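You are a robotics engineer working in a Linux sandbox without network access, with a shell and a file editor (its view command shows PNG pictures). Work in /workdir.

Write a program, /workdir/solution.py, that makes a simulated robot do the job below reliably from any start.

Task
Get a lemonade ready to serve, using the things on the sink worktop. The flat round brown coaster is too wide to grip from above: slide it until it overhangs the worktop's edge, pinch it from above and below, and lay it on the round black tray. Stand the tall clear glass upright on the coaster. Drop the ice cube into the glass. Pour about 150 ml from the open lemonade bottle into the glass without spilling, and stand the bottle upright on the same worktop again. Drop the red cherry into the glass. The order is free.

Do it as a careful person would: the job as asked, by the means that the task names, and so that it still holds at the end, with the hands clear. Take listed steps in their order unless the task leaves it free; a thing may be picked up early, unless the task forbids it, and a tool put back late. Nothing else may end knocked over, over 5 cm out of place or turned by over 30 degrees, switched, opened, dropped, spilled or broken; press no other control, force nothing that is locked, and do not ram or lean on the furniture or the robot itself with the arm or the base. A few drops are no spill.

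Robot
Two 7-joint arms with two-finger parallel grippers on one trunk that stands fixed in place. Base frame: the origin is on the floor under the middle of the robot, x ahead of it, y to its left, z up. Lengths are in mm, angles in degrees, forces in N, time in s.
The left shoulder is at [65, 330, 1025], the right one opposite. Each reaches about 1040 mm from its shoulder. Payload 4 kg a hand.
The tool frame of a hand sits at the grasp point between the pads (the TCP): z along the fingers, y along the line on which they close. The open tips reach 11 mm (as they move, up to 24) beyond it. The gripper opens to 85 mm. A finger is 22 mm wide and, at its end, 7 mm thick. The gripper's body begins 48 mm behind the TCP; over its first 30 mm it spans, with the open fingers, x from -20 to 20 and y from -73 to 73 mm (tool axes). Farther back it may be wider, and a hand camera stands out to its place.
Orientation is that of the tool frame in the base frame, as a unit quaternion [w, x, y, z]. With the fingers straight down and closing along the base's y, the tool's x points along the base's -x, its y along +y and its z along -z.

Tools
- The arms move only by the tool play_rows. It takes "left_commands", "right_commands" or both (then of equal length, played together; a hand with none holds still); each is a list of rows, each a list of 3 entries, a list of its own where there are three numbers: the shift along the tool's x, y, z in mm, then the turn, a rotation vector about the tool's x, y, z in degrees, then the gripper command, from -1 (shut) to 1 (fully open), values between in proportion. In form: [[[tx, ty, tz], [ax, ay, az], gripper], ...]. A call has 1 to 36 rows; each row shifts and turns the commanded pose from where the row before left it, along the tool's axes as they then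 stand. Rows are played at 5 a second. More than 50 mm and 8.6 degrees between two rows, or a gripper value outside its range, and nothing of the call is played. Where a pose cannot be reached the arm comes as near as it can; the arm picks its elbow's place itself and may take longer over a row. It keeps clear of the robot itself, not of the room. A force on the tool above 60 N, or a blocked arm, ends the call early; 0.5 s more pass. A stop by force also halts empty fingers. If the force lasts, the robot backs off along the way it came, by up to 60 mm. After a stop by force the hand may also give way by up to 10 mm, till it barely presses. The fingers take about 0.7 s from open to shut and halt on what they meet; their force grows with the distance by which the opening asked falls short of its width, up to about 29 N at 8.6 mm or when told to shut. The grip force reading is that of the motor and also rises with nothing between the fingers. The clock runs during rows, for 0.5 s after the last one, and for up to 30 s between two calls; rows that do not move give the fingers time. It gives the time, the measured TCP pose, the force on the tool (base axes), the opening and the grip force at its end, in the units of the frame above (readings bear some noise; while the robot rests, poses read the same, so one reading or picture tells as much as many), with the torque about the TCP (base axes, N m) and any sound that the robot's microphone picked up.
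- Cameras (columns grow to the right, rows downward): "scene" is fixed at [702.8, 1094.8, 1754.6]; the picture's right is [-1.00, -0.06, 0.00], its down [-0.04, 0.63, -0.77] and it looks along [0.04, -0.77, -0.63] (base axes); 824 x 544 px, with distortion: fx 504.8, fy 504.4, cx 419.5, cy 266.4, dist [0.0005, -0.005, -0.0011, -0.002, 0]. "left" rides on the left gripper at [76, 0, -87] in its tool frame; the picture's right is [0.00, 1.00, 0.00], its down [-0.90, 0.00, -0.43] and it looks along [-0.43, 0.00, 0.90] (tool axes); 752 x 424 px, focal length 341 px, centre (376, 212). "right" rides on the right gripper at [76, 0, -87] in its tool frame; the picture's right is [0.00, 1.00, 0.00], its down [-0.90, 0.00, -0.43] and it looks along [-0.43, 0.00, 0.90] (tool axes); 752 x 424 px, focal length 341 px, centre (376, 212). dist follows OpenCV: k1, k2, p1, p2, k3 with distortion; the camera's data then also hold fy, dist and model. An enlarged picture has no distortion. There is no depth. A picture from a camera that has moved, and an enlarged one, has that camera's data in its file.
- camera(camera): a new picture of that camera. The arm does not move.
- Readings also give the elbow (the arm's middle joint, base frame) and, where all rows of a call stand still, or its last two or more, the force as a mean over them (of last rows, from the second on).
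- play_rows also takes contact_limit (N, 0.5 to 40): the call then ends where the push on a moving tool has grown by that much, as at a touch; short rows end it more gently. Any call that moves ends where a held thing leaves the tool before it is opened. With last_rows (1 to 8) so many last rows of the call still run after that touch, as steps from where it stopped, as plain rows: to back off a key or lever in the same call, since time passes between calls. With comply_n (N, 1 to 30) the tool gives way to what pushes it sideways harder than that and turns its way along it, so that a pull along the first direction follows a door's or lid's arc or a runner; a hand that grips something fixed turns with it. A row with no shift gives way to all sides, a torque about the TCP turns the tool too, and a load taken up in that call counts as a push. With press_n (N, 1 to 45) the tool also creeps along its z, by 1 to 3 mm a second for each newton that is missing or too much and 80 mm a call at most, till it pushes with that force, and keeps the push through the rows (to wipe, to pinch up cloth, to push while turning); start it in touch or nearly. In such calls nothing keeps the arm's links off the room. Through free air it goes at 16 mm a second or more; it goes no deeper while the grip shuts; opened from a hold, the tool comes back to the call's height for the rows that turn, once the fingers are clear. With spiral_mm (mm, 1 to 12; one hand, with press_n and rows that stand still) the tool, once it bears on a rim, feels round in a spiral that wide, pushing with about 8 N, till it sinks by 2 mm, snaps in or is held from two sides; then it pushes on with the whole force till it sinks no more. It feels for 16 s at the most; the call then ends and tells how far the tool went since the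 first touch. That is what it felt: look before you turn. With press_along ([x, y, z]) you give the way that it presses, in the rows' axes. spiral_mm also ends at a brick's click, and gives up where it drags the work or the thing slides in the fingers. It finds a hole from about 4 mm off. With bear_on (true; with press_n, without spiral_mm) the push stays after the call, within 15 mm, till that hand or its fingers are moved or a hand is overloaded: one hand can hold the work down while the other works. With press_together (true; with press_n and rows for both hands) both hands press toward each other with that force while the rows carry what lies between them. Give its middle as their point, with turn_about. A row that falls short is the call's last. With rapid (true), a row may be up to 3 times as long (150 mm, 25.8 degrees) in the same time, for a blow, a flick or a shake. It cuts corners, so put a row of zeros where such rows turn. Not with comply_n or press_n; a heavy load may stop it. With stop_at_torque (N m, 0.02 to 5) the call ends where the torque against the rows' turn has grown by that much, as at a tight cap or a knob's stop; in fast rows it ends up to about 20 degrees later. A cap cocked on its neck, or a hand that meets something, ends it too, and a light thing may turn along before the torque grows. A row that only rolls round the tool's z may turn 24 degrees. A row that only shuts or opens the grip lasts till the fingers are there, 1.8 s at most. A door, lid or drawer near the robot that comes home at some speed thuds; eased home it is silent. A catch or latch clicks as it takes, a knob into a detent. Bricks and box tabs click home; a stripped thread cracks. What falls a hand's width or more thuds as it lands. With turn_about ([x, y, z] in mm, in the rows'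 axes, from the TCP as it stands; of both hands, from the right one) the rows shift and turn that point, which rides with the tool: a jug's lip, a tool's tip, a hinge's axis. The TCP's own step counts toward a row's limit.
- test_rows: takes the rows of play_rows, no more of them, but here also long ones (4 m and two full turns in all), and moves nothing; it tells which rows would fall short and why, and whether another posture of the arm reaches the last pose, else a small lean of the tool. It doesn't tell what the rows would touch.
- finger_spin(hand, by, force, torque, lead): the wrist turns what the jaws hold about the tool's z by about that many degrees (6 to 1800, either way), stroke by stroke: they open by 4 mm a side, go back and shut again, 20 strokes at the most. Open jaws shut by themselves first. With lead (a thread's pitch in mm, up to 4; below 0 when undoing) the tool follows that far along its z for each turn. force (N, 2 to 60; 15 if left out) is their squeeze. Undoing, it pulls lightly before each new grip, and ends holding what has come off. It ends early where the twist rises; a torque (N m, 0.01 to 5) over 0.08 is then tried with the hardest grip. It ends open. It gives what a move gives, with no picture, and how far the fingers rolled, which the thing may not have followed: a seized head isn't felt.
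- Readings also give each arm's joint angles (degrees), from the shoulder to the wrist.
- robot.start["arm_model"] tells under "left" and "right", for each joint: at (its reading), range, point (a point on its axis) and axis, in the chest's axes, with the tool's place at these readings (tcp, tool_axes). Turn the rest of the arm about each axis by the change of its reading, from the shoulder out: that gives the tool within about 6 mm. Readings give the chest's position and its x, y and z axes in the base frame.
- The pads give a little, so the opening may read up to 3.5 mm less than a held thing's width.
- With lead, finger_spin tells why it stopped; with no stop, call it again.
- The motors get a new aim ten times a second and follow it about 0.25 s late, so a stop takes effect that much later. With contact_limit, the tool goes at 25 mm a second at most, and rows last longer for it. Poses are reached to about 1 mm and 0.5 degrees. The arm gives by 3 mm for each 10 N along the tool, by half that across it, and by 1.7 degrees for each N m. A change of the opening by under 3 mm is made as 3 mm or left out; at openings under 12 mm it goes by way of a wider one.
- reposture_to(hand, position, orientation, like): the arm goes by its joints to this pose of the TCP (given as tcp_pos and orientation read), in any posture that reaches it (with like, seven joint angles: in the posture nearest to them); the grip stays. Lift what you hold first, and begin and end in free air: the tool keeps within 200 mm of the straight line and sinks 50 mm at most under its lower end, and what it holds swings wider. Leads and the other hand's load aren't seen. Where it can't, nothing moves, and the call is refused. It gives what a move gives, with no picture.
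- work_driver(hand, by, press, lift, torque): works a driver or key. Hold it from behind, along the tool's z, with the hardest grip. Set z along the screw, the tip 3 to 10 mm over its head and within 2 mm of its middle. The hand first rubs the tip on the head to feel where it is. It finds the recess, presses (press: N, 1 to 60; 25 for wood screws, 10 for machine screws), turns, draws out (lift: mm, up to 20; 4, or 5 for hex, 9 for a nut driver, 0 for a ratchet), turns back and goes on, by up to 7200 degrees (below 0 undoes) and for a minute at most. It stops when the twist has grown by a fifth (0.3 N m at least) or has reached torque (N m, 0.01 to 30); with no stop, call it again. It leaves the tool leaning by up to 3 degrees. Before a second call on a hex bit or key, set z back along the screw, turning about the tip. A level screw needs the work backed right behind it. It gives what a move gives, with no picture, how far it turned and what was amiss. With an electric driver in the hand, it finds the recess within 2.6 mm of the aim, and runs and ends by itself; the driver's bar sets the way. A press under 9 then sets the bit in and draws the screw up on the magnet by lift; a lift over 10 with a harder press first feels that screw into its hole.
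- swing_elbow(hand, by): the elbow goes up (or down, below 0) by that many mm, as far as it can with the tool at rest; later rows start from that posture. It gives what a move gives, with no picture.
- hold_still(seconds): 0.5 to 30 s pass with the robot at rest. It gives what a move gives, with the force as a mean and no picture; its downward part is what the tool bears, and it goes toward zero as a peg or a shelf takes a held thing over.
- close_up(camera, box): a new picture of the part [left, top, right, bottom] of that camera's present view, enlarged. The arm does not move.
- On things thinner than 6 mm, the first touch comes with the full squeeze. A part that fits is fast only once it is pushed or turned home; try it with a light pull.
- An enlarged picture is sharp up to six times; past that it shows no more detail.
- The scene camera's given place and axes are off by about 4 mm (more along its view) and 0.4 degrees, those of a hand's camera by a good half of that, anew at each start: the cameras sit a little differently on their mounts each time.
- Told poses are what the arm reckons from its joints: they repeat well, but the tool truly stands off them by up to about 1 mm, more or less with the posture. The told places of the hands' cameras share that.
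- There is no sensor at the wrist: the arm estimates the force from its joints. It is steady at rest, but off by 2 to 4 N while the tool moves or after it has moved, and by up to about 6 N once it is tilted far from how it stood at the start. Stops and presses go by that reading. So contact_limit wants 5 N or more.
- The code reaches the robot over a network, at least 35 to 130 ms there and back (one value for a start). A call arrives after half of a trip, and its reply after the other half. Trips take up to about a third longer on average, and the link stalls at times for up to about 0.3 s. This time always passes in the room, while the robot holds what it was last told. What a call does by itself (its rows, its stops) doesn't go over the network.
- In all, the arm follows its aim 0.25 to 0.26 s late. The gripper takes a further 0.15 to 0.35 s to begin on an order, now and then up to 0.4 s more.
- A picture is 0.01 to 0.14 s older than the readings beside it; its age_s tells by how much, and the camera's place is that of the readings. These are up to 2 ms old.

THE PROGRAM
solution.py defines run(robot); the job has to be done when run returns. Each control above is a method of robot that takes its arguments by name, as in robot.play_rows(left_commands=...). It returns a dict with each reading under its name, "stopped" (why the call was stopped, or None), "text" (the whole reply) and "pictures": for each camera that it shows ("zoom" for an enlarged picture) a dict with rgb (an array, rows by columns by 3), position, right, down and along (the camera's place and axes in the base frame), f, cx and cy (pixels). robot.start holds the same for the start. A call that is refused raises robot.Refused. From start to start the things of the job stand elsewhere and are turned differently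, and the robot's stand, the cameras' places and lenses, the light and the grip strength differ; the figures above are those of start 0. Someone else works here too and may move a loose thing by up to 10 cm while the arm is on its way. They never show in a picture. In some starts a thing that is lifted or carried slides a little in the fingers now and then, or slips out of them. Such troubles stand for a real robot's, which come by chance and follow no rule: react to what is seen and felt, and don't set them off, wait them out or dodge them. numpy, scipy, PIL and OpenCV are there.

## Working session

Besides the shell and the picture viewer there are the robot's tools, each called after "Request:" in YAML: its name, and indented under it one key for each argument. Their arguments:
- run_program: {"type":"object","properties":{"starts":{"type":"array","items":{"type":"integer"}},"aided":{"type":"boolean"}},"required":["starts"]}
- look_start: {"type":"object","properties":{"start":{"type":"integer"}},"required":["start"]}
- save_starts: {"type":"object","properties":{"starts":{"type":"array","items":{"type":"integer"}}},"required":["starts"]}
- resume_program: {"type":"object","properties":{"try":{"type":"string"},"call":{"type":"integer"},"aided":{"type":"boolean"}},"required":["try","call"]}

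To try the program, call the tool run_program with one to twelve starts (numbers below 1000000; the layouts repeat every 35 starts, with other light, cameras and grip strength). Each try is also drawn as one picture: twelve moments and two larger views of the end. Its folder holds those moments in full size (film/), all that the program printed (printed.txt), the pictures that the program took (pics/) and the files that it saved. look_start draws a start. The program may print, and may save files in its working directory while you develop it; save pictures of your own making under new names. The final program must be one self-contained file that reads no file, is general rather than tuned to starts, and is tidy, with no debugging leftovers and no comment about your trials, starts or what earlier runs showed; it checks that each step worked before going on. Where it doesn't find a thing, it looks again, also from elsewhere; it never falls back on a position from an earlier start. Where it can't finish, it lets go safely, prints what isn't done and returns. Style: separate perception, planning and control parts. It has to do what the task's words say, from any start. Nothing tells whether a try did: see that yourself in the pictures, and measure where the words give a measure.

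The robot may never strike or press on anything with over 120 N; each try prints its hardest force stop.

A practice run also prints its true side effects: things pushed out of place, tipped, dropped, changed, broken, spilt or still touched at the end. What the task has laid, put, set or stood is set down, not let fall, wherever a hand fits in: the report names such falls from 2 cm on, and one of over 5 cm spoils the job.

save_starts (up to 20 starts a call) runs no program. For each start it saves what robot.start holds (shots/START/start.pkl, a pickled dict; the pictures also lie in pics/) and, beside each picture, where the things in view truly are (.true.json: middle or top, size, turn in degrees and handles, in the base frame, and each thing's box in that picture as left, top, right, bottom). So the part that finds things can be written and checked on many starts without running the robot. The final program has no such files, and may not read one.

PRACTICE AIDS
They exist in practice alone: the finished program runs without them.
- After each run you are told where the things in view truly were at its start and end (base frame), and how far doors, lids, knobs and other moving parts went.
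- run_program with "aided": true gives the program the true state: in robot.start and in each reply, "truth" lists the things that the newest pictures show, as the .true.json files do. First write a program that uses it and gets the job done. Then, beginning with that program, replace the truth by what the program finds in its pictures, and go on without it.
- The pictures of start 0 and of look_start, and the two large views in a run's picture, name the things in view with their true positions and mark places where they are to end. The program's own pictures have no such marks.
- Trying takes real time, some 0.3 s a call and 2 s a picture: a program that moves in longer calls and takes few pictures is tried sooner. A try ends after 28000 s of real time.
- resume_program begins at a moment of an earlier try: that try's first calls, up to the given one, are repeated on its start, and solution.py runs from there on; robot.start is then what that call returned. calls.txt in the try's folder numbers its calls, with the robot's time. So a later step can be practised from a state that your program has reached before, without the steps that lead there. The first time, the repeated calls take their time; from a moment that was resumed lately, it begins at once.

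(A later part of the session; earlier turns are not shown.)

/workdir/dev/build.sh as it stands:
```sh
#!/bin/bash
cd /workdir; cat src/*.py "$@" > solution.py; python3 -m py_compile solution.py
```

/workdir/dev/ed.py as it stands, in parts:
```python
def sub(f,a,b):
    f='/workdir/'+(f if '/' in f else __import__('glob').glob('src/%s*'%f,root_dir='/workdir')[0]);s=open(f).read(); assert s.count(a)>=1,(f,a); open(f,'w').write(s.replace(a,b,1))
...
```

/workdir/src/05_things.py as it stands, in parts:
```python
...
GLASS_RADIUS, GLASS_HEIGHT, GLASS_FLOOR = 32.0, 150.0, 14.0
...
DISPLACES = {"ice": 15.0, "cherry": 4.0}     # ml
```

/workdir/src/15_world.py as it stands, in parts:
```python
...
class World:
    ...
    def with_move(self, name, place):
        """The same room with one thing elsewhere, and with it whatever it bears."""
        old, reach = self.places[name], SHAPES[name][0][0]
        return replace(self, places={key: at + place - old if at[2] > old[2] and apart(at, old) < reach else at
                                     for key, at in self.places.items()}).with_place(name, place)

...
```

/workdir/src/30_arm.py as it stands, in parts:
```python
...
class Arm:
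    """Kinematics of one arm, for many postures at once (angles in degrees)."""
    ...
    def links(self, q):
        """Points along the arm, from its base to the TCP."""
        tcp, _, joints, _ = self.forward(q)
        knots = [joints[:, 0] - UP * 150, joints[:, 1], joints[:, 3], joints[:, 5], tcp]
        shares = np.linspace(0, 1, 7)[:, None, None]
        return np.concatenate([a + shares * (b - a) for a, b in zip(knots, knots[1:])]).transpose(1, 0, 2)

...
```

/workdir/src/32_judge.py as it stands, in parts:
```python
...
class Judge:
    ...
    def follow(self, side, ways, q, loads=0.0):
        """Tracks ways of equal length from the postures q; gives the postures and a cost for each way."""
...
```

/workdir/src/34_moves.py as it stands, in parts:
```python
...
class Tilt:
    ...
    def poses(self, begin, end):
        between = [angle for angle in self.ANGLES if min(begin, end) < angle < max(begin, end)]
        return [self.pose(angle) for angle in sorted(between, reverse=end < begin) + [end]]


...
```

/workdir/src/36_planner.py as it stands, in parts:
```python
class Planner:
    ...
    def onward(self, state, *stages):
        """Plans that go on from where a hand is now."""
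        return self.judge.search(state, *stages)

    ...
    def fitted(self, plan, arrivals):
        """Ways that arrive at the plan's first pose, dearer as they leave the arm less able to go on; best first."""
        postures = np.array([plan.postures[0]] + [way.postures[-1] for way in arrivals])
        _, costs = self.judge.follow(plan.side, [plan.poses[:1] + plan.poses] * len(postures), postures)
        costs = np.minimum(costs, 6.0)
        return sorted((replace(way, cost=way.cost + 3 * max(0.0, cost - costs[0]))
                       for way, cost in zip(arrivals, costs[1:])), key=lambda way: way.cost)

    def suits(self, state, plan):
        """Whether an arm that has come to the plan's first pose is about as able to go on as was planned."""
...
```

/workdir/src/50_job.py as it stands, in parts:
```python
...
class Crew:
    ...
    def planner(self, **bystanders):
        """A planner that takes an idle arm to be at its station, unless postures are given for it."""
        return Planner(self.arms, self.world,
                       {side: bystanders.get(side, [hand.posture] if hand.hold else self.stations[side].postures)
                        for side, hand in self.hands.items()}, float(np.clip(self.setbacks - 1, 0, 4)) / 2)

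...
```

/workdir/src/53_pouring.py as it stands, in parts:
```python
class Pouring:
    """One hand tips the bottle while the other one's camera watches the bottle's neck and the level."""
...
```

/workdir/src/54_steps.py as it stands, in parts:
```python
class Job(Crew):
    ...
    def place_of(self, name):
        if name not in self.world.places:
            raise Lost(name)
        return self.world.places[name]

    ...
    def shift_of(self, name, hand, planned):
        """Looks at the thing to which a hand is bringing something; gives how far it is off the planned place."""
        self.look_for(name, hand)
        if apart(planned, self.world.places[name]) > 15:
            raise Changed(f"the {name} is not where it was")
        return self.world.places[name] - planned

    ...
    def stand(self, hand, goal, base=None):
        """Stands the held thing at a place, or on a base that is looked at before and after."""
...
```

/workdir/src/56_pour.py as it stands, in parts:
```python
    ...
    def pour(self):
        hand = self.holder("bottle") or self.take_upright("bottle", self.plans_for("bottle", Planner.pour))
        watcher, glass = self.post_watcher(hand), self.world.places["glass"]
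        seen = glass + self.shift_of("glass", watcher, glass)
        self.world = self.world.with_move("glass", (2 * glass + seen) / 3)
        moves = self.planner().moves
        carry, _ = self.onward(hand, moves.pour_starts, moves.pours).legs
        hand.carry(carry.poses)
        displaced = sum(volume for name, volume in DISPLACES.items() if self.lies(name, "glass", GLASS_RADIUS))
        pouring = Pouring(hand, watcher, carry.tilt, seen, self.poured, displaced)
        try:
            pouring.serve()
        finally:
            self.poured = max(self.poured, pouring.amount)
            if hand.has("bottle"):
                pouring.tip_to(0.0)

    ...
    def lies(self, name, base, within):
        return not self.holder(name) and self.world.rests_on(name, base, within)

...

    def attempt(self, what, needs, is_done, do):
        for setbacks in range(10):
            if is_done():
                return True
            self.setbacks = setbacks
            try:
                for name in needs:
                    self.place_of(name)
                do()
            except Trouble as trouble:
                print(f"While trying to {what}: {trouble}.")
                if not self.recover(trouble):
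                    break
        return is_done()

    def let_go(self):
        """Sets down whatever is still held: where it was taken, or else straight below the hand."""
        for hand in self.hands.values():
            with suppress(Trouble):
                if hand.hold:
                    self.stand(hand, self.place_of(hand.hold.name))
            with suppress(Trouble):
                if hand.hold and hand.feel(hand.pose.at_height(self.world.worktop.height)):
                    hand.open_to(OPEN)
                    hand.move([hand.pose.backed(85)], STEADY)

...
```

```bash
cd /workdir && export OMP_NUM_THREADS=1 OPENBLAS_NUM_THREADS=1; cat src/22_patterns.py src/24_find.py; python dev/ds.py 020_start26 3 0.6 140 141 144 145 164 165; grep -h "pour:glass" runs/020_*/log.txt | awk '{printf "%s/%s ", $4,$5}'
```

```text
def arc(radius, height, count, spread=180.0):
    """Points and tangents of a level circle, so many degrees to either side of the x axis."""
    outward = np.array([heading(spread * ((2 * k + 1) / count - 1)) for k in range(count)])
    return np.stack([outward * radius + UP * height, np.cross(UP, outward)], 1)


def flanks(profile, count):
    """Points and tangents of both sides of a round body with this profile of radii and heights."""
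    lines = []
    for (r0, z0), (r1, z1) in zip(profile, profile[1:]):
        for side, share in itertools.product((1, -1), (np.arange(count) + 0.5) / count):
            step = np.array([0.0, side * (r1 - r0), z1 - z0])
            lines.append([np.array([0.0, side * r0, z0]) + share * step, unit(step)])
    return np.array(lines)


def rings(count, *sizes, spread=180.0):
    return np.vstack([arc(radius, height, count, spread)[:, 0] for radius, height in sizes])


def weighted_mean(values, weights):
    return (values * weights).sum(-1) / (weights.sum(-1) + 1e-3)


@dataclass
class Pattern:
    """How a thing looks. Points are given from the middle of its foot, with x toward the camera."""
    lines: np.ndarray             # points and tangents of its edges
    tint: tuple = None            # weights of the tints by which it stands out, scaled to give about 1
    inside: np.ndarray = None     # points that have this colour
    outside: np.ndarray = None    # points beside it, which have not
    faces: np.ndarray = None      # for a thing that is not round: the normal of the face that shows each edge

    def match(self, picture, places, tolerance):
        """Per place: how well the picture agrees with the pattern (up to 1), and how much of it is in view."""
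        toward = unit((picture.position - places) * [1, 1, 0] + 1e-6)
        axes = np.stack([toward, np.cross(UP, toward), np.broadcast_to(UP, toward.shape)], 1)
        if self.faces is not None:
            axes = np.eye(3)
        points = places[:, None] + self.lines[:, 0] @ axes
        facing = 1.0 if self.faces is None else (picture.position - places) @ self.faces.T > 0
        seen = picture.shows(points) * facing
        score = weighted_mean(picture.support(points, self.lines[:, 1] @ axes, tolerance), seen)
        if self.tint:
            within = weighted_mean(*picture.tint(places[:, None] + self.inside @ axes, self.tint))
            beside, shown = picture.tint(places[:, None] + self.outside @ axes, self.tint)
            usual = weighted_mean(beside, shown)
            contrast = within - usual - weighted_mean(np.abs(beside - usual[:, None]), shown)
            score = np.sqrt(np.maximum(score, 0) * np.maximum(np.tanh(contrast), 0)) * (shown.mean(1) > 0.3)
        return score, seen.sum(1) / (seen * 0 + facing).sum(1)

    def score(self, pictures, places, tolerance):
        """The agreement of all pictures that show each place."""
        total, weight = np.zeros((2, len(places)))
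        probes = self.lines[::len(self.lines) // 4, 0]
        for picture in pictures:
            in_view = np.flatnonzero(picture.shows(places[:, None] + probes).any(1))
            for part in np.split(in_view, range(2000, len(in_view), 2000)) if len(in_view) else ():
                score, seen = self.match(picture, places[part], tolerance)
                total[part] += score * seen ** 2
                weight[part] += seen ** 2
        return total / (weight + 0.2)


def cube_pattern(yaw):
    """The outline of the ice cube, and the lines that its refraction shows at half its height."""
    half, lines, faces = ICE_SIDE / 2 - 0.3, [], []
    for quarter in range(0, 360, 90):
        out, along = heading(yaw + quarter), heading(yaw + quarter + 90)
        for height, count, face in ((ICE_HEIGHT - 1, 2, UP), (ICE_HEIGHT / 2 + 0.5, 5, UP), (1.0, 3, out)):
            lines += [[half * out + (16 * (k + 0.5) / count - 8) * along + UP * height, along] for k in range(count)]
            faces += [face] * count
    return Pattern(np.array(lines), (0, -1.5, 0, 1.2), rings(8, (7, 12), (14, 12)), rings(16, (36, 12)),
                   np.array(faces))


ICE_YAWS = np.arange(0.0, 90.0, 7.5)
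PATTERNS = {  # for each thing, one pattern for each way in which it may be turned
    "tray": [Pattern(np.vstack([arc(172, 20.5, 44), arc(158.5, 6, 20)]))],
    "coaster": [Pattern(arc(COASTER_RADIUS, 5, 32))],
    "glass": [Pattern(np.vstack([arc(31, 149.3, 40), arc(30, 3, 4, 60), flanks([(29.5, 15), (30.5, 140)], 7)]))],
    "bottle": [Pattern(np.vstack([arc(32, 60.5, 12, 75), arc(33, 123, 12, 75), arc(15.5, 217, 12, 100),
                                  flanks([(32, 62), (30, 95), (33, 123), (31, 150), (12, 208)], 3)]), (0, 2.5, 0, 0),
                       rings(8, (32, 63), (33, 120), (15.5, 217), spread=70),
                       np.vstack([rings(6, (32, 50), (15, 205), spread=60), flanks([(42, 70), (42, 125)], 4)[:, 0]]))],
    "ice": [cube_pattern(yaw) for yaw in ICE_YAWS],
    "cherry": [Pattern(arc(CHERRY_RADIUS, CHERRY_RADIUS, 12), (2.5, 0, 0, 0), rings(6, (3, 10), (7, 10)),
                       rings(12, (18, 10)))],
    "cap": [Pattern(np.vstack([arc(16, 16, 12), flanks([(16, 2), (16, 14)], 2)]), (0, 2, 0, 0),
                    rings(6, (6, 16), (13, 14)), rings(12, (32, 8)))],
}


@dataclass
class Sighting:
    score: float
    place: np.ndarray
    variant: int = 0


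def grid(centre, reach, step):
    """Points of a level square around a centre, in rows and columns."""
    offsets = np.arange(-round(reach / step), round(reach / step) + 1) * step
    x, y = np.meshgrid(offsets, offsets, indexing="ij")
    return centre + np.stack([x, y, np.zeros_like(x)], -1)


def best_of(patterns, pictures, places, tolerance):
    scores = np.array([pattern.score(pictures, places, tolerance) for pattern in patterns])
    variant, index = np.unravel_index(scores.argmax(), scores.shape)
    return Sighting(float(scores.max()), places[index], int(variant))


def sharpen(patterns, pictures, place, reach, tolerance):
    """The best fit near a place, to a fraction of a millimetre."""
    rough = best_of(patterns, pictures, grid(place, reach, reach / 3).reshape(-1, 3), max(tolerance, reach / 3))
    if reach > 2.5:
        return sharpen(patterns, pictures, rough.place, reach / 3, tolerance)
    return rough


def candidates(patterns, pictures, places, step, allowed=True, count=6):
    """The likeliest places in a grid."""
    flat, allowed = places.reshape(-1, 3), np.broadcast_to(allowed, places.shape[:2])
    scores = np.full(allowed.shape, -1.0)
    scores[allowed] = np.max([p.score(pictures, flat[allowed.ravel()], 0.7 * step) for p in patterns[::4]], 0)
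    peaks = np.flatnonzero((scores == ndimage.maximum_filter(scores, 5)) & allowed)
    return flat[peaks[np.argsort(-scores.ravel()[peaks])[:count]]]


SEEN = {"tray": 0.33, "coaster": 0.42, "glass": 0.48, "bottle": 0.43, "ice": 0.42, "cherry": 0.5, "cap": 0.45}
STAYS = 1.4         # how much more a sighting counts at the place where the thing was before
MOVED_BY = 130.0    # how far from its last place a thing is looked for at first


def find_eye(picture):
    """Where a hand's camera truly sits, from the open finger pads in a picture given in the tool frame."""
    rear, front = -26.7, 7.1
    edges = (((11, 43.8, rear), (11, 43.8, front), 8), ((11, 49, rear), (11, 49, front), 6),
             ((-10.6, 42.4, rear), (-10.6, 42.4, front), 8), ((11, 43, front), (11, 48, front), 4),
             ((-10.6, 43, rear), (-10.6, 45.4, rear), 2), ((11, 45, rear), (11, 48, rear), 3))
    lines = np.array([[a + (b - a) * (k + 0.5) / count, unit(b - a)] for *ends, count in edges for side in (1, -1)
                      for a, b in [np.array(ends) * [1, side, 1]] for k in range(count)])
    eye = EYE
    for step, tolerance in ((2.0, 1.0), (0.7, 0.5), (0.25, 0.25)):
        eyes = eye + step * corners(*[range(-4, 5)] * 3)
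        scores = picture.support(lines[:, 0] + (picture.position - eyes)[:, None], lines[:, 1], tolerance).mean(1)
        eye = eyes[scores.argmax()]
    return eye if scores.max() > 0.65 else EYE


def glare(picture, worktop):
    """The patch of the worktop under a hand's camera, in which the hand itself is mirrored."""
    return vec(picture.position, worktop.height) + circle(0.55 * (picture.position[2] - worktop.height), 12)


def sightings(world, name, pictures, centre=None):
    """Places at which a thing seems to be, best first: around a centre, or anywhere on the worktop."""
    worktop = world.worktop
    if name in ("ice", "cap"):
        others = world.bodies(but=("tray", name))
        pictures = [picture.without(others + [glare(picture, worktop)] * (centre is not None), worktop.surface(8))
                    for picture in pictures]
    places = grid(worktop.at(300, 0), 700.0, 6.0) if centre is None else grid(centre, MOVED_BY, 6.0)
    places = world.set_down(name, places)
    allowed = worktop.margin(places) > (-10 if name == "coaster" else 20)
    for cylinder in world.clutter:
        allowed &= gap_to_cylinder(places, *cylinder) > 0
    rough = candidates(PATTERNS[name], pictures, places, 6.0, allowed)
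    return sorted((sharpen(PATTERNS[name], pictures, place, 6.0, 1.5) for place in rough), key=lambda s: -s.score)


def noted(world, name, sighting):
    if name == "ice":
        world = replace(world, ice_yaw=ICE_YAWS[sighting.variant])
    return (world.with_move if name in world.places else world.with_place)(name, sighting.place)


def find_near(world, name, pictures):
    """The sighting of a thing near its last place, or None."""
    last = world.places[name]
    found = [replace(s, score=s.score * (STAYS if apart(s.place, last) < 15 else 1.0))
             for s in sightings(world, name, pictures, last)]
    return max((s for s in found if s.score >= SEEN[name]), key=lambda s: s.score, default=None)


def notice_moves(world, pictures, but):
    """The room, with the large things that are plainly seen elsewhere than before at their new places."""
    for name in ("tray", "glass", "bottle"):
        if name in world.places and name not in but and pictures[0].shows(world.places[name] + UP * 20):
            found = find_near(world, name, pictures)
            if found and found.score > 0.55 and apart(found.place, world.places[name]) > 25:
                world = noted(world, name, found)
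    return world


def find_things(world, names, pictures):
    """The room, with those of these things that are plainly seen on the worktop."""
    for name in names:
        found = sightings(world, name, pictures)[0]
        if found.score >= SEEN[name]:
            world = noted(world, name, found)
    return world


def line_scores(pictures, origin, normals, offsets, span, tolerance):
    """Support for level lines, one for each normal and each offset from the origin."""
    scores = []
    for normal in normals:
        along = np.cross(UP, normal)
        points = origin + offsets[:, None, None] * normal + span[:, None] * along
        seen = np.array([picture.shows(points) for picture in pictures])
        found = np.array([picture.support(points, along, tolerance) for picture in pictures])
        scores.append((found * seen).sum((0, 2)) / (seen.sum((0, 2)) + len(span) / 4))
    return np.array(scores)


def nearest_line(scores, offsets):
    """The offset of the first clear line, going outward."""
    peaks = (scores == ndimage.maximum_filter1d(scores, 7)) & (scores >= 0.6 * scores.max())
    return float(offsets[peaks.argmax()])


def find_worktop(pictures, tray):
    """The edges of the worktop on which the tray lies."""
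    along, offsets = np.linspace(-450, 450, 60), np.arange(TRAY_RADIUS + 10, 450, 3.0)
    azimuths = azimuth_of(tray) + np.arange(-70, 70, 1.0)
    front, back = (line_scores(pictures, tray, [sign * heading(a) for a in azimuths], offsets, along, 4.0)
                   for sign in (-1, 1))
    azimuths = azimuths[(front.max(1) + back.max(1) / 2).argmax()] + np.arange(-2, 2, 0.2)
    offsets = np.arange(TRAY_RADIUS + 10, 450, 1.0)
    front = line_scores(pictures, tray, [-heading(a) for a in azimuths], offsets, along, 1.0)
    azimuth = azimuths[front.max(1).argmax()]
    origin = tray - heading(azimuth) * nearest_line(front[front.max(1).argmax()], offsets)
    offsets = np.arange(TRAY_RADIUS + 60, 800, 2.0)
    ends = line_scores(pictures, origin + heading(azimuth) * 280, [heading(azimuth - 90), heading(azimuth + 90)],
                       offsets, np.linspace(-240, 240, 40), 2.0)
    right, left = (nearest_line(scores, offsets) if scores.max() > 0.25 else offsets[-1] for scores in ends)
    return Worktop(origin, azimuth, -right, left)


def find_tray(pictures, centre, reach, step):
    rough = candidates(PATTERNS["tray"], pictures, grid(centre, reach, step), step, count=3)
    return max((sharpen(PATTERNS["tray"], pictures, place, step, 1.5) for place in rough), key=lambda s: s.score)


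def find_room(pictures):
    """The worktop and the tray on it, or None."""
    rough = find_tray(pictures, np.array([600.0, 0.0, WORKTOP_HEIGHT]), 800.0, 10.0)
    heights = [find_tray(pictures, rough.place + UP * rise, 30.0, 6.0) for rise in range(-24, 25, 8)]
    tray = max(heights, key=lambda s: s.score - abs(s.place[2] - WORKTOP_HEIGHT) / 100)
    return World(find_worktop(pictures, tray.place), {"tray": tray.place}) if tray.score > 0.2 else None


def unexplored(world):
    """The room, as if anything up to a bottle's height stood all over the worktop."""
    return replace(world, clutter=[(world.worktop.at(320, left), 340, 240) for left in range(-600, 601, 200)])


def find_clutter(world, pictures):
    """Tall things that are no part of the job: columns that are coloured from every side."""
    places = grid(world.worktop.at(300, 0), 700, 10.0)
    places = places[world.worktop.margin(places) > 0]
    columns = places[:, None] + UP * np.arange(15, 200, 15.0)[:, None]
    world = replace(world, clutter=[])
    while len(world.clutter) < 6:
        views = [picture.without(world.bodies(but=("tray", "glass", "ice"))) for picture in pictures]
        saturation, seen = np.array([view.tint(columns, (0, 0, 1, 0)) for view in views]).swapaxes(0, 1)
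        votes = ((saturation > 0.4) * seen).sum(0)
        solid = np.where(votes > 0.7 * seen.sum(0) + 1.5, votes, 0.0)
        strength = solid.sum(1) * ((solid > 0).sum(1) >= 3)
        part = (strength > 0) & (np.linalg.norm(places - places[strength.argmax()], axis=1) < 55)
        if part.sum() < 4:
            break
        world.clutter.append((np.average(places[part], 0, strength[part]), 60.0, 280.0))
    return world


def find_all(pictures):
    """The worktop and what is plainly seen on it, or None. The ice is too faint to be sure of from afar."""
    world = find_room(pictures)
    if world is None:
        return None
    return find_clutter(find_things(world, ("bottle", "coaster", "cherry", "cap", "glass"), pictures), pictures)


def find_slide(picture, pose, hold):
    """The hold on the glass as it is now, which may have slid down in the fingers."""
    places = pose.place(hold.foot) - UP * np.arange(60.0)[:, None]
    found = best_of(PATTERNS[hold.name], [picture], places, 1.0)
    return replace(hold, foot=pose.local(found.place)) if found.score > 0.4 else hold


def novelty(before, after, glass):
    """How much the lower part of the glass differs between two pictures from one place, against their grain."""
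    across = np.cross(UP, unit(vec(before.position - glass, 0.0)))
    plane = np.array([across, UP, np.zeros(3)])
    patch = glass + UP * (GLASS_FLOOR + 22) + grid(np.zeros(3), 36, 0.5) @ plane
    inside = (np.abs((patch - glass) @ across) < 24) & (before.shows(patch) * after.shows(patch) > 0.5)
    if inside.mean() < 0.3:
        return 0.0

    def details(picture, shifts):
        logs = picture.logs()
        for shift in shifts:
            values = picture.sample(logs, picture.project(patch + shift))
            yield values - cv2.GaussianBlur(values, (0, 0), 10)

    new, = details(after, [np.zeros(3)])
    change = np.min([cv2.GaussianBlur(((new - old) ** 2).mean(2), (0, 0), 2)
                     for old in details(before, grid(np.zeros(3), 1.5, 0.5).reshape(-1, 3) @ plane)], 0)[inside]
    return float(np.sqrt(np.percentile(change, 98) / np.percentile(change, 25)))
62/camera 63/close_up 0.58/0.28 98/camera 99/close_up 0.69/0.28 98/camera 99/close_up 0.62/0.26 86/camera 87/close_up 0.55/0.26 86/camera 87/close_up 0.70/0.27 86/camera 87/close_up 0.62/0.29 140/camera 141/close_up 0.29/0.23 146/camera 147/close_up 0.30/0.25 152/camera 153/close_up 0.34/0.31 158/camera 159/close_up 0.32/0.30 164/camera 165/close_up 0.35/0.34 86/camera 87/close_up 0.69/0.30 94/camera 95/close_up 0.70/0.29 
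```

View /workdir/dev/v.png

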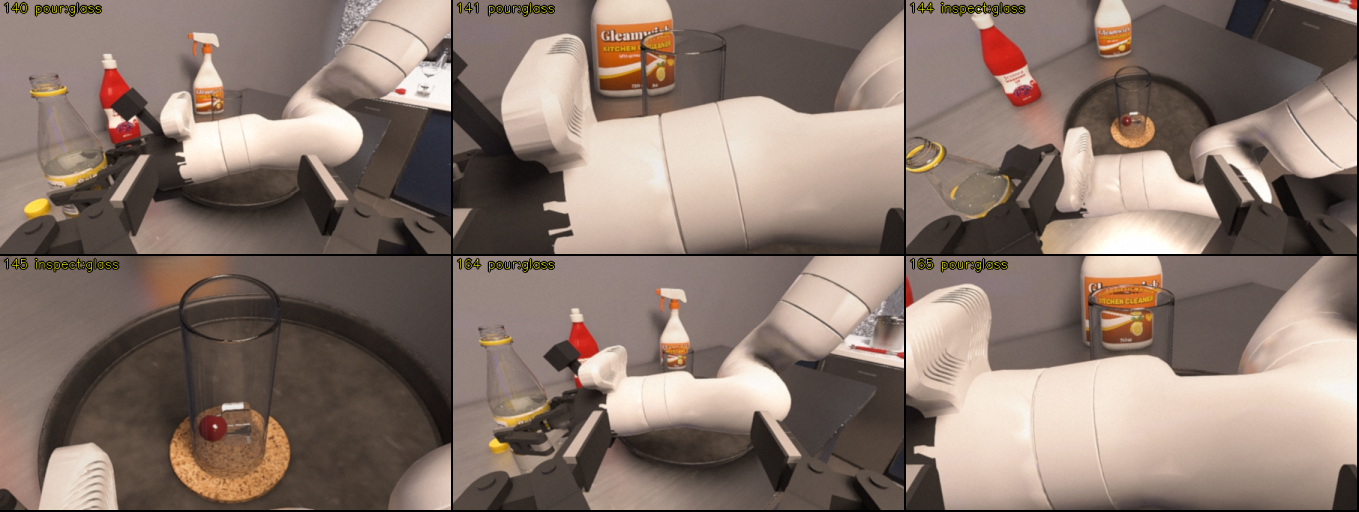

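```bash
cd /workdir && export OMP_NUM_THREADS=1 OPENBLAS_NUM_THREADS=1; cat dev/ed.py; python - <<'E'
import sys;sys.path.insert(0,'dev')
from ed import *
sub('36','''        """Ways that arrive at the plan's first pose, dearer as they leave the arm less able to go on; best first."""
        postures = np.array([plan.postures[0]] + [way.postures[-1] for way in arrivals])
        _, costs = self.judge.follow(plan.side, [plan.poses[:1] + plan.poses] * len(postures), postures)
        costs = np.minimum(costs, 6.0)
        return sorted((replace(way, cost=way.cost + 3 * max(0.0, cost - costs[0]))
                       for way, cost in zip(arrivals, costs[1:])), key=lambda way: way.cost)
''','''        """Ways that arrive at the plan's first pose, dearer as they leave the arm less able to go on; best first."""
        postures = np.array([plan.postures[0]] + [way.postures[-1] for way in arrivals])
        _, costs = self.judge.follow(plan.side, [plan.poses[:1] + plan.poses] * len(postures), postures)
        costs, elbows = np.minimum(costs, 6.0), self.arms[plan.side].links(postures)[:, Arm.ELBOW]
        extras = 3 * np.maximum(0, costs - costs[0]) + np.maximum(0, np.linalg.norm(elbows - elbows[0], axis=1) - 90) / 35
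        return sorted((replace(way, cost=way.cost + extra) for way, extra in zip(arrivals, extras[1:])),
                      key=lambda way: way.cost)
''')
sub('56','''        seen = glass + self.shift_of("glass", watcher, glass)
        self.world = self.world.with_move("glass", (2 * glass + seen) / 3)
        moves = self.planner().moves
        carry, _ = self.onward(hand, moves.pour_starts, moves.pours).legs
        hand.carry(carry.poses)
        displaced = sum(volume for name, volume in DISPLACES.items() if self.lies(name, "glass", GLASS_RADIUS))
        pouring = Pouring(hand, watcher, carry.tilt, seen, self.poured, displaced)
''','''        with suppress(Lost):    # the arm with the bottle may still hide the glass
            self.shift_of("glass", watcher, glass)
        self.world = self.world.with_move("glass", glass)
        moves = self.planner().moves
        carry, _ = self.onward(hand, moves.pour_starts, moves.pours).legs
        hand.carry(carry.poses)
        shift = self.shift_of("glass", watcher, glass)
        self.world = self.world.with_move("glass", glass + shift / 3)
        displaced = sum(volume for name, volume in DISPLACES.items() if self.lies(name, "glass", GLASS_RADIUS))
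        pouring = Pouring(hand, watcher, replace(carry.tilt, glass=glass + shift / 3), glass + shift, self.poured,
                          displaced)
''')
sub('56','''        for setbacks in range(10):
            if is_done():
                return True
            self.setbacks = setbacks
            try:
''','''        for setbacks in range(12):
            if is_done():
                return True
            self.setbacks = setbacks
            try:
                if setbacks % 4 == 3:
                    self.put_back()
''')
sub('56','''    def let_go(self):
        """Sets down whatever is still held: where it was taken, or else straight below the hand."""
        for hand in self.hands.values():
            with suppress(Trouble):
                if hand.hold:
                    self.stand(hand, self.place_of(hand.hold.name))
            with suppress(Trouble):
''','''    def let_go(self):
        """Sets down whatever is still held: where it was taken, or else straight below the hand."""
        with suppress(Trouble):
            self.put_back()
        for hand in self.hands.values():
            with suppress(Trouble):
''')
sub('56','''    def attempt(self, what''','''    def put_back(self):
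        """Stands what a hand holds where it was taken, so that it can be taken anew."""
        for hand in self.hands.values():
            if hand.hold:
                self.stand(hand, self.place_of(hand.hold.name))

    def attempt(self, what''')
E
cat dev/mock.py | head -150; cat dev/par.sh
```

```text
def sub(f,a,b):
    f='/workdir/'+(f if '/' in f else __import__('glob').glob('src/%s*'%f,root_dir='/workdir')[0]);s=open(f).read(); assert s.count(a)>=1,(f,a); open(f,'w').write(s.replace(a,b,1))
def cut(f,a,b,new):
    f='/workdir/'+(f if '/' in f else __import__('glob').glob('src/%s*'%f,root_dir='/workdir')[0]);s=open(f).read(); i=s.index(a); j=s.index(b,i) if b else len(s); open(f,'w').write(s[:i]+new+s[j:])
"""Kinematic stand-in for the robot, for checking the program's logic offline."""
import sys,os,time,pickle,json; sys.path.insert(0,'/workdir'); sys.path.insert(0,'/workdir/dev')
import importlib.util
src=''.join(open(f).read() for f in sorted(__import__('glob').glob('/workdir/src/*.py'))+['/workdir/dev/log.py','/workdir/dev/truth.py']);fn='/tmp/mock_%d.py'%os.getpid();open(fn,'w').write(src)
spec=importlib.util.spec_from_file_location('solution',fn);S=importlib.util.module_from_spec(spec);sys.modules['solution']=S;spec.loader.exec_module(S)
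from solution import np,Pose,Rotation,UP,vec,heading,turn,apart
from t_plan import true_world,arms_of
NAMES={'tray':'round tray','coaster':'coaster','glass':'tall glass','ice':'ice cube','bottle':'lemonade bottle','cherry':'cocktail cherry','cap':'lid'}
H={'tray':24,'coaster':6,'glass':150,'ice':24,'bottle':233,'cherry':19,'cap':16};WID={'coaster':6,'glass':62,'ice':26,'bottle':58,'cherry':20}
class Mock:
    class Refused(Exception): pass
    def __init__(s,n,seed=None):
        s.d=pickle.load(open(f'/workdir/shots/{n%35}/start.pkl','rb'));s.W=true_world(n%35);s.arms=arms_of(n%35);s.clock=0
        s.q={k:np.array(s.d[k+'_joint angles']) for k in S.SIDES};s.w={k:85. for k in S.SIDES};s.held={k:None for k in S.SIDES}
        s.P={k:s.fk(k) for k in S.SIDES};s.rng=np.random.default_rng(n);s.move=n>=35;s.moved=set();s.hits=[];s.vol=0.;s.tilt=0.;s.a0=s.rng.uniform(74,87);s.k=s.rng.uniform(8,20);s.y=s.rng.uniform(20,30);s.t=0.;s.hist=[(0,0.)];s.tilts=[(0,0.)];s.slip=n>=70
        s.start={**s.d,**s.reply()};s.start['pictures']=s.d['pictures']
    def fk(s,k):
        p,R,_,_=s.arms[k].forward(s.q[k][None]);return Pose(p[0],R[0])
    def truth(s):
        w=s.W.worktop
        T=[dict(name=NAMES[k],centre=list((p+UP*H[k]/2).round()),foot_top_z=[round(p[2]),0],yaw=s.W.ice_yaw,tilt=0) for k,p in s.W.places.items()]
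        T+=[dict(name=n,centre=list(c[0]),foot_top_z=[910,0],tilt=0) for n,c in zip(('spray bottle','washing-up liquid'),s.W.clutter)]
        return T+[dict(name='right sink unit worktop',yaw=w.azimuth-90)]
    def flow(s):
        while s.t<s.clock:
            s.t+=.05
            if s.tilts[-1][0]<s.t-1 and s.tilts[-1][1]<60: continue
            a=np.interp(s.t-.25,*zip(*s.tilts[-60:]));s.vol+=.05*s.k*max(0,a-s.a0-s.vol/s.y)**1.3;s.hist.append((s.t,s.vol))
    def seen_volume(s): s.flow();v=np.interp(s.clock-.3,*zip(*s.hist));s.clock+=.3;return v
    def reply(s,stopped=None,text=''):
        s.flow();r=dict(stopped=stopped,text=text,clock=s.clock,truth=s.truth())
        for k in S.SIDES:
            x,y,z,w=Rotation.from_matrix(s.P[k].R).as_quat()
            r.update({k+'_tcp_pos':s.P[k].p,k+'_orientation':[w,x,y,z],k+'_joint angles':s.q[k],k+'_gripper_width':round(s.w[k],1),k+'_finger_force':28 if s.held[k] else 0,k+'_wrist_force':[0,0,0]})
        return r
    def camera(s,camera): s.clock+=.2;return dict(s.reply(),pictures={camera:s.d['pictures'][camera]})
    def close_up(s,camera,box): s.clock+=.2;return dict(s.reply(),pictures={'zoom':s.d['pictures'][camera]})
    def hold_still(s,seconds): s.clock+=seconds; return s.reply()
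    def reposture_to(s,hand,position,orientation,like):
        s.q[hand]=np.array(like);s.P[hand]=s.fk(hand);s.clock+=6;return s.reply()
    def swing_elbow(s,hand,by):
        A=s.arms[hand];q=s.q[hand][None];h0=A.elbow_height(q)[0]
        for _ in range(60):
            C=np.vstack([A.solve(q+s.rng.normal(0,4,(12,7)),[s.P[hand]]*12,5)[0],q]);q=C[A.elbow_height(C).argmax()][None]
            if A.elbow_height(q)[0]>h0+by: break
        s.q[hand]=q[0];s.clock+=3;return s.reply()
    def test_rows(s,**kw):
        k='left' if 'left_commands' in kw else 'right';P,q=s.P[k],s.q[k][None]
        for t,a,g in kw[k+'_commands']:
            N=Pose(P.place(t),P.R@turn(a,1))
            for x in S.sweep([P,N],50,9)[1:]: q,m=s.arms[k].solve(q,[x],6)
            if m[0]>4: return dict(text='would fall short')
            P=N
        return dict(text='every row is in reach')
    def play_rows(s,contact_limit=None,**kw):
        k='left' if 'left_commands' in kw else 'right';rows=kw[k+'_commands'];assert 1<=len(rows)<=36;s.clock+=.1
        s.tilts.append((s.clock,s.tilts[-1][1]))
        for t,a,g in rows:
            assert np.linalg.norm(t)<=50 and np.linalg.norm(a)<=8.6 and -1<=g<=1
            N=Pose(s.P[k].place(t),s.P[k].R@turn(a,1));q,m=s.arms[k].solve(s.q[k][None],[N],6);s.clock+=.2
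            if m[0]>8: print('MOCK: out of reach',m)
            s.q[k]=q[0];old,s.P[k]=s.P[k],N;P=s.W.places;want=(g+1)*42.5
            if s.held[k]:
                n,loc,up=s.held[k]
                if n=='bottle': s.tilts.append((s.clock,np.degrees(np.arccos(min(1,(N.R@up)[2])))))
                if s.slip and n in('ice','cherry','coaster') and n+'slip' not in s.moved and s.rng.random()<.12 and N.p[2]>960:
                    s.moved.add(n+'slip');c=s.W.set_down(n,P[n]+np.r_[s.rng.normal(0,15,2),0]);r=S.SHAPES[n][0][0]
                    if s.W.worktop.margin(c)>15 and s.W.gap_to_things(c,(n,'coaster'))>r: P[n]=c;s.held[k]=None;s.w[k]=want;return s.reply('thing left')
                if want>WID[n]: s.held[k]=None;s.w[k]=want;P[n]=s.W.set_down(n,P[n])
                else:
                    P[n]=N.place(loc)
                    if contact_limit and P[n][2]<s.W.set_down(n,P[n])[2]: return s.reply('touch')
            else:
                s.w[k]=want
                if want<18:
                    for n in WID:
                        l=N.local(P[n]+UP*(min(H[n]/2,N.p[2]-P[n][2]) if H[n]<100 else N.p[2]-P[n][2]))
                        if np.abs(l[:2]).max()<12 and -15<l[2]<(70 if n=='coaster' else 28): s.held[k]=(n,N.local(P[n]),N.R[2]);s.w[k]=WID[n]
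                pts=N.place(S.hand_points(round(s.w[k])))
                if contact_limit and s.W.gap_to_room(pts).min()<0: return s.reply('touch')
                tip=N.place(S.lowest_corner(s.w[k],75))
                if tip[2]<915 and abs(s.w[k]-55)<1 and apart(tip,P['coaster'])<43: P['coaster']=vec(tip+S.unit(vec(N.p-old.p+[1e-9,0,0],0))*42,910)
                for n in WID:
                    if s.move and n not in s.moved and apart(N.p,P[n])<220 and N.p[2]<1120 and P[n][2]==910:
                        s.moved.add(n)
                        for _ in range(50):
                            c=P[n]+heading(s.rng.uniform(0,360))*s.rng.uniform(30,100);r=S.SHAPES[n][0][0]
                            if s.W.worktop.margin(c)>r+12 and s.W.gap_to_things(c,(n,))>r+10 and apart(c,P['tray'])>180+r and apart(c,N.p)>120: P[n]=c;break
            pts=N.place(S.hand_points(round(s.w[k])))
            g=min(s.W.gap_to_room(pts).min(),s.W.gap_to_things(pts,('coaster','ice','cherry')+((s.held[k][0],) if s.held[k] else ())).min())
            if g<-2: s.hits.append((round(s.clock),round(g)))
        s.clock+=.5
        return s.reply()
if __name__=='__main__':
    os.makedirs('/tmp/mock',exist_ok=True);os.chdir('/tmp/mock')
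    import io,contextlib
    for n in map(int,sys.argv[1:]):
        m=Mock(n);S.TRUE.clear();S.JOB[0]=None;t=time.time();f=io.StringIO()
        with contextlib.redirect_stdout(f): S.run(m)
        out=f.getvalue();open(f'/tmp/mock/{n}.txt','w').write(out);P=m.W.places
        ok=apart(P['coaster'],P['tray'])<30 and all(apart(P[k],P['coaster'])<15 for k in('glass','ice','cherry')) and abs(m.vol-150)<15 and not any(m.held.values())
        print(n,'OK' if ok else 'FAIL','sim %d cpu %d vol %d'%(m.clock,time.time()-t,m.vol),'swings',out.count(' repo'),'hits',m.hits[:3],[l[16:] for l in out.split('\n') if l.startswith(('While','MOCK','Trace'))][:6],flush=True)
#!/bin/bash
# par.sh script args... : splits the args over two processes
export OMP_NUM_THREADS=1 OPENBLAS_NUM_THREADS=1
S=$1; shift; n=$(( ($#+1)/2 ))
python3 $S "${@:1:$n}" > /tmp/a.txt 2>&1 & python3 $S "${@:$((n+1))}" > /tmp/b.txt 2>&1; wait; cat /tmp/a.txt /tmp/b.txt
```

```bash
cd /workdir && export OMP_NUM_THREADS=1 OPENBLAS_NUM_THREADS=1; python - <<'E'
import sys;sys.path.insert(0,'dev')
from ed import *
sub('56','''                if setbacks % 4 == 3:
                    self.put_back()
                for name in needs:
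                    self.place_of(name)
                do()
''','''                for name in needs:
                    self.place_of(name)
                if setbacks % 4 == 3 and any(hand.hold for hand in self.hands.values()):
                    self.put_back()
                else:
                    do()
''')
E
cat dev/log.py; timeout 570 dev/par.sh dev/mock.py 4 26 21 0 10 17 22 6
```

```text
# ---------------- dev tail: logging and dataset (perception is the real one) ----------------
import os, pickle, time, traceback
NAMES={'tray':'round tray','coaster':'coaster','glass':'tall glass','ice':'ice cube','bottle':'lemonade bottle','cherry':'cocktail cherry','cap':'lid','spray':'spray bottle','soap':'washing-up liquid','top':'right sink unit worktop'}
TRUE={};LOG=[];T0=time.time();CUR={'tag':'survey'};JOB=[None];EXTRA=[]
import builtins,sys
FILE=[None];SHORT=[]
def print(*a,**k):
    if FILE[0] is None: FILE[0]=open('log.txt','w') if 'mock' not in os.getcwd() else sys.stdout
    builtins.print(*a,file=FILE[0] if 'mock' not in os.getcwd() else sys.stdout,flush=True)
    if str(a[0]).startswith('While'): SHORT.append(str(a[0])[16:110])
def slid():
    J=JOB[0];o=[]
    for h in J.hands.values() if J else ():
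        if h.hold and h.hold.name in TRUE:
            n=h.hold.name;c=h.measured.place(h.hold.point(UP*SHAPES[n][-1][1]/2));o.append('%s%s t%s'%(n,np.round(TRUE[n]['centre']-c).astype(int).tolist(),TRUE[n]['tilt']))
    return ' '.join(o)
def note_truth(reply):
    for t in reply.get('truth',[]):
        for k,v in NAMES.items():
            if t['name']==v:
                if k!='top' and k in TRUE and np.linalg.norm(np.array(t['centre'])-TRUE[k]['centre'])>4 and not (JOB[0] and JOB[0].holder(k)):
                    print('      truth: %s %s -> %s tilt %s'%(k,TRUE[k]['centre'],t['centre'],t['tilt']))
                TRUE[k]=t
def true_foot(k):
    t=TRUE[k]; return vec(t['centre'],t['foot_top_z'][0] if k!='coaster' else t['centre'][2]-3)
def err(k): return np.round(JOB[0].world.places[k]-true_foot(k)).astype(int).tolist() if k in TRUE else np.round(JOB[0].world.places[k]).tolist()
_call=Link.call
def call(self,tool,**kw):
    t=time.time()
    try: r=_call(self,tool,**kw)
    except Trouble as e:
        print('   REFUSED',tool,e); raise
    note_truth(r); dt=time.time()-t
    if tool in('play_rows','reposture_to','hold_still','swing_elbow'):
        side='left' if ('left_commands' in kw or kw.get('hand')=='left' or (tool=='hold_still' and JOB[0].hands['left'].hold)) else 'right';k=side+'_'
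        rows=kw.get(k+'commands',[])
        extra=[l for l in r['text'].split('\n') if not l.startswith(('left_','right_','chest','clock','stops so far','head pan')) and 'joints allow' not in l]
        print(f"{time.time()-T0:5.0f}r {dt:4.1f} {r['clock']:6.1f} {side[0]} {tool[:4]}{len(rows):3d}",[round(x) for x in r[k+'tcp_pos']],'F',[round(x) for x in r[k+'wrist_force']],'w',r[k+'gripper_width'],round(r[k+'finger_force'],1),'q',[round(x) for x in r[k+'joint angles']],slid(),(r['stopped'] or '')[:110],str(extra or '')[:150])
    elif tool=='test_rows':
        if 'fall short' in r['text']: print('   test_rows:',r['text'][:200])
    else:
        p=next(iter(r['pictures'].values()));J=JOB[0]
        LOG.append(dict(tag=CUR['tag'],tool=tool,camera=kw['camera'],position=np.array(p['position']),f=p['f'],cx=p['cx'],truth={k:dict(v) for k,v in TRUE.items()},shown=[t['name'] for t in r.get('truth',[])],clock=self.clock,
            hands={s:(h.measured.p,h.measured.R,h.width,h.hold.name if h.hold else None,h.posture) for s,h in J.hands.items()},eyes={s:h.eye for s,h in J.hands.items()},
            holds={s:(h.hold.foot,h.hold.upright) for s,h in J.hands.items() if h.hold},places=dict(J.world.places) if J.world else {},real=dt,**({'world':(tuple(vars(J.world.worktop).values()),J.world.clutter,J.world.ice_yaw)} if J.world else {}),**CUR.get('more',{})))
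        print(f"{time.time()-T0:5.0f}r {dt:4.1f}        pic {len(LOG)-1} {tool} {kw['camera']} {CUR['tag']}")
    return r
Link.call=call
def wrap_(owner,name):
    def deco(f):
        old=getattr(owner,name) if owner else globals()[name]
        new=lambda *a,**k: f(old,*a,**k)
        setattr(owner,name,new) if owner else globals().__setitem__(name,new)
    return deco
@wrap_(None,'sightings')
def _(old,world,name,*a):
    F=old(world,name,*a);S=sorted(F,key=lambda s:-s.score);CUR['s_'+name]=' '.join('%.2f'%s.score for s in S[:1]+[s for s in S if apart(s.place,S[0].place)>15][:1]);return F
@wrap_(Crew,'look_for')
def _(old,self,name,hand):
    st=[f.name for f in traceback.extract_stack() if f.name not in('_','<lambda>','shift_of')];CUR['tag']=st[-1]+':'+name;was=dict(self.world.places)
    try: return old(self,name,hand)
    finally: print('      look',len(LOG)-2,CUR['tag'],CUR.get('s_'+name),'err',err(name),*['MOVED %s %s err %s'%(k,np.round(v-was[k]),err(k)) for k,v in self.world.places.items() if apart(v,was[k])>15])
@wrap_(Crew,'inspect')
def _(old,self,name,place,slants):
    CUR['tag']='inspect:'+name;r=old(self,name,place,slants);print('      inspect',len(LOG)-2,name,np.round(place),r,CUR.get('s_'+name),err(name) if r else '');return r
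@wrap_(Crew,'tour')
def _(old,self,views): CUR['tag']='survey'; return old(self,views)
@wrap_(Crew,'survey')
def _(old,self):
    old(self);w=self.world.worktop
    print('      survey',*['%s %s %s;'%(k,CUR.get('s_'+k,''),err(k)) for k in self.world.places],'top',np.round(w.origin),round(w.azimuth,1),w.right_end,w.left_end,'clutter',[np.round(w.coordinates(c[0])).tolist() for c in self.world.clutter],'eyes',[np.round(h.eye-EYE,1).tolist() for h in self.hands.values()])
@wrap_(None,'novelty')
def _(old,*a): v=old(*a);print('      novelty',len(LOG)-1,'%.1f'%v);return v
@wrap_(None,'find_slide')
def _(old,p,pose,hold): v=old(p,pose,hold);print('      slide',len(LOG)-1,np.round(v.foot-hold.foot),v is not hold);return v
@wrap_(None,'find_neck')
def _(old,picture,pose,hold,sideways):
    s=old(picture,pose,hold,sideways);CUR['neck']='neck %.2f %s'%(s.score,np.round(s.place))
    if sideways: print('      ',len(LOG)-1,CUR['neck'])
    return s
@wrap_(Pouring,'look')
def _(old,self): CUR['tag']='level';CUR['more']=dict(angle=self.angle,glass=self.glass);return old(self)
@wrap_(Pouring,'serve')
def _(old,self): CUR['tag']='neck';CUR['pouring']=self;return old(self)
@wrap_(Pouring,'measure')
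def _(old,self):
    r=old(self);print('      pour',len(LOG)-1,'t %.1f angle %.1f amount %.0f'%(self.hand.link.clock,self.angle,self.amount),r,CUR.get('neck'));return r
def run(robot):
    note_truth(robot.start)
    JOB[0]=job=Job(robot);end='crash'
    try: end=job.work();[f(job) for f in EXTRA]
    except Exception: SHORT.append(traceback.format_exc()[-400:]);print(traceback.format_exc())
    print('UNDONE',end);builtins.print('UNDONE',end,'ml %.0f'%job.poured,'clock %.0f'%job.link.clock,*SHORT[-6:],sep='; ')
    pickle.dump(LOG,open('log.pkl','wb'))
4 OK sim 357 cpu 21 vol 152 swings 12 hits [] []
26 OK sim 322 cpu 73 vol 149 swings 10 hits [] []
21 OK sim 329 cpu 16 vol 152 swings 12 hits [] []
0 OK sim 321 cpu 11 vol 152 swings 8 hits [] []
10 OK sim 338 cpu 16 vol 145 swings 7 hits [] ['lay the coaster on the tray: the glass was in the way.']
17 OK sim 351 cpu 17 vol 153 swings 10 hits [] ['lay the coaster on the tray: the glass was in the way.']
22 OK sim 310 cpu 12 vol 150 swings 8 hits [] []
6 OK sim 325 cpu 25 vol 149 swings 9 hits [] []
```

```bash
cd /workdir && dev/build.sh dev/log.py && python -c "import solution"
```

```text
(no output)
```

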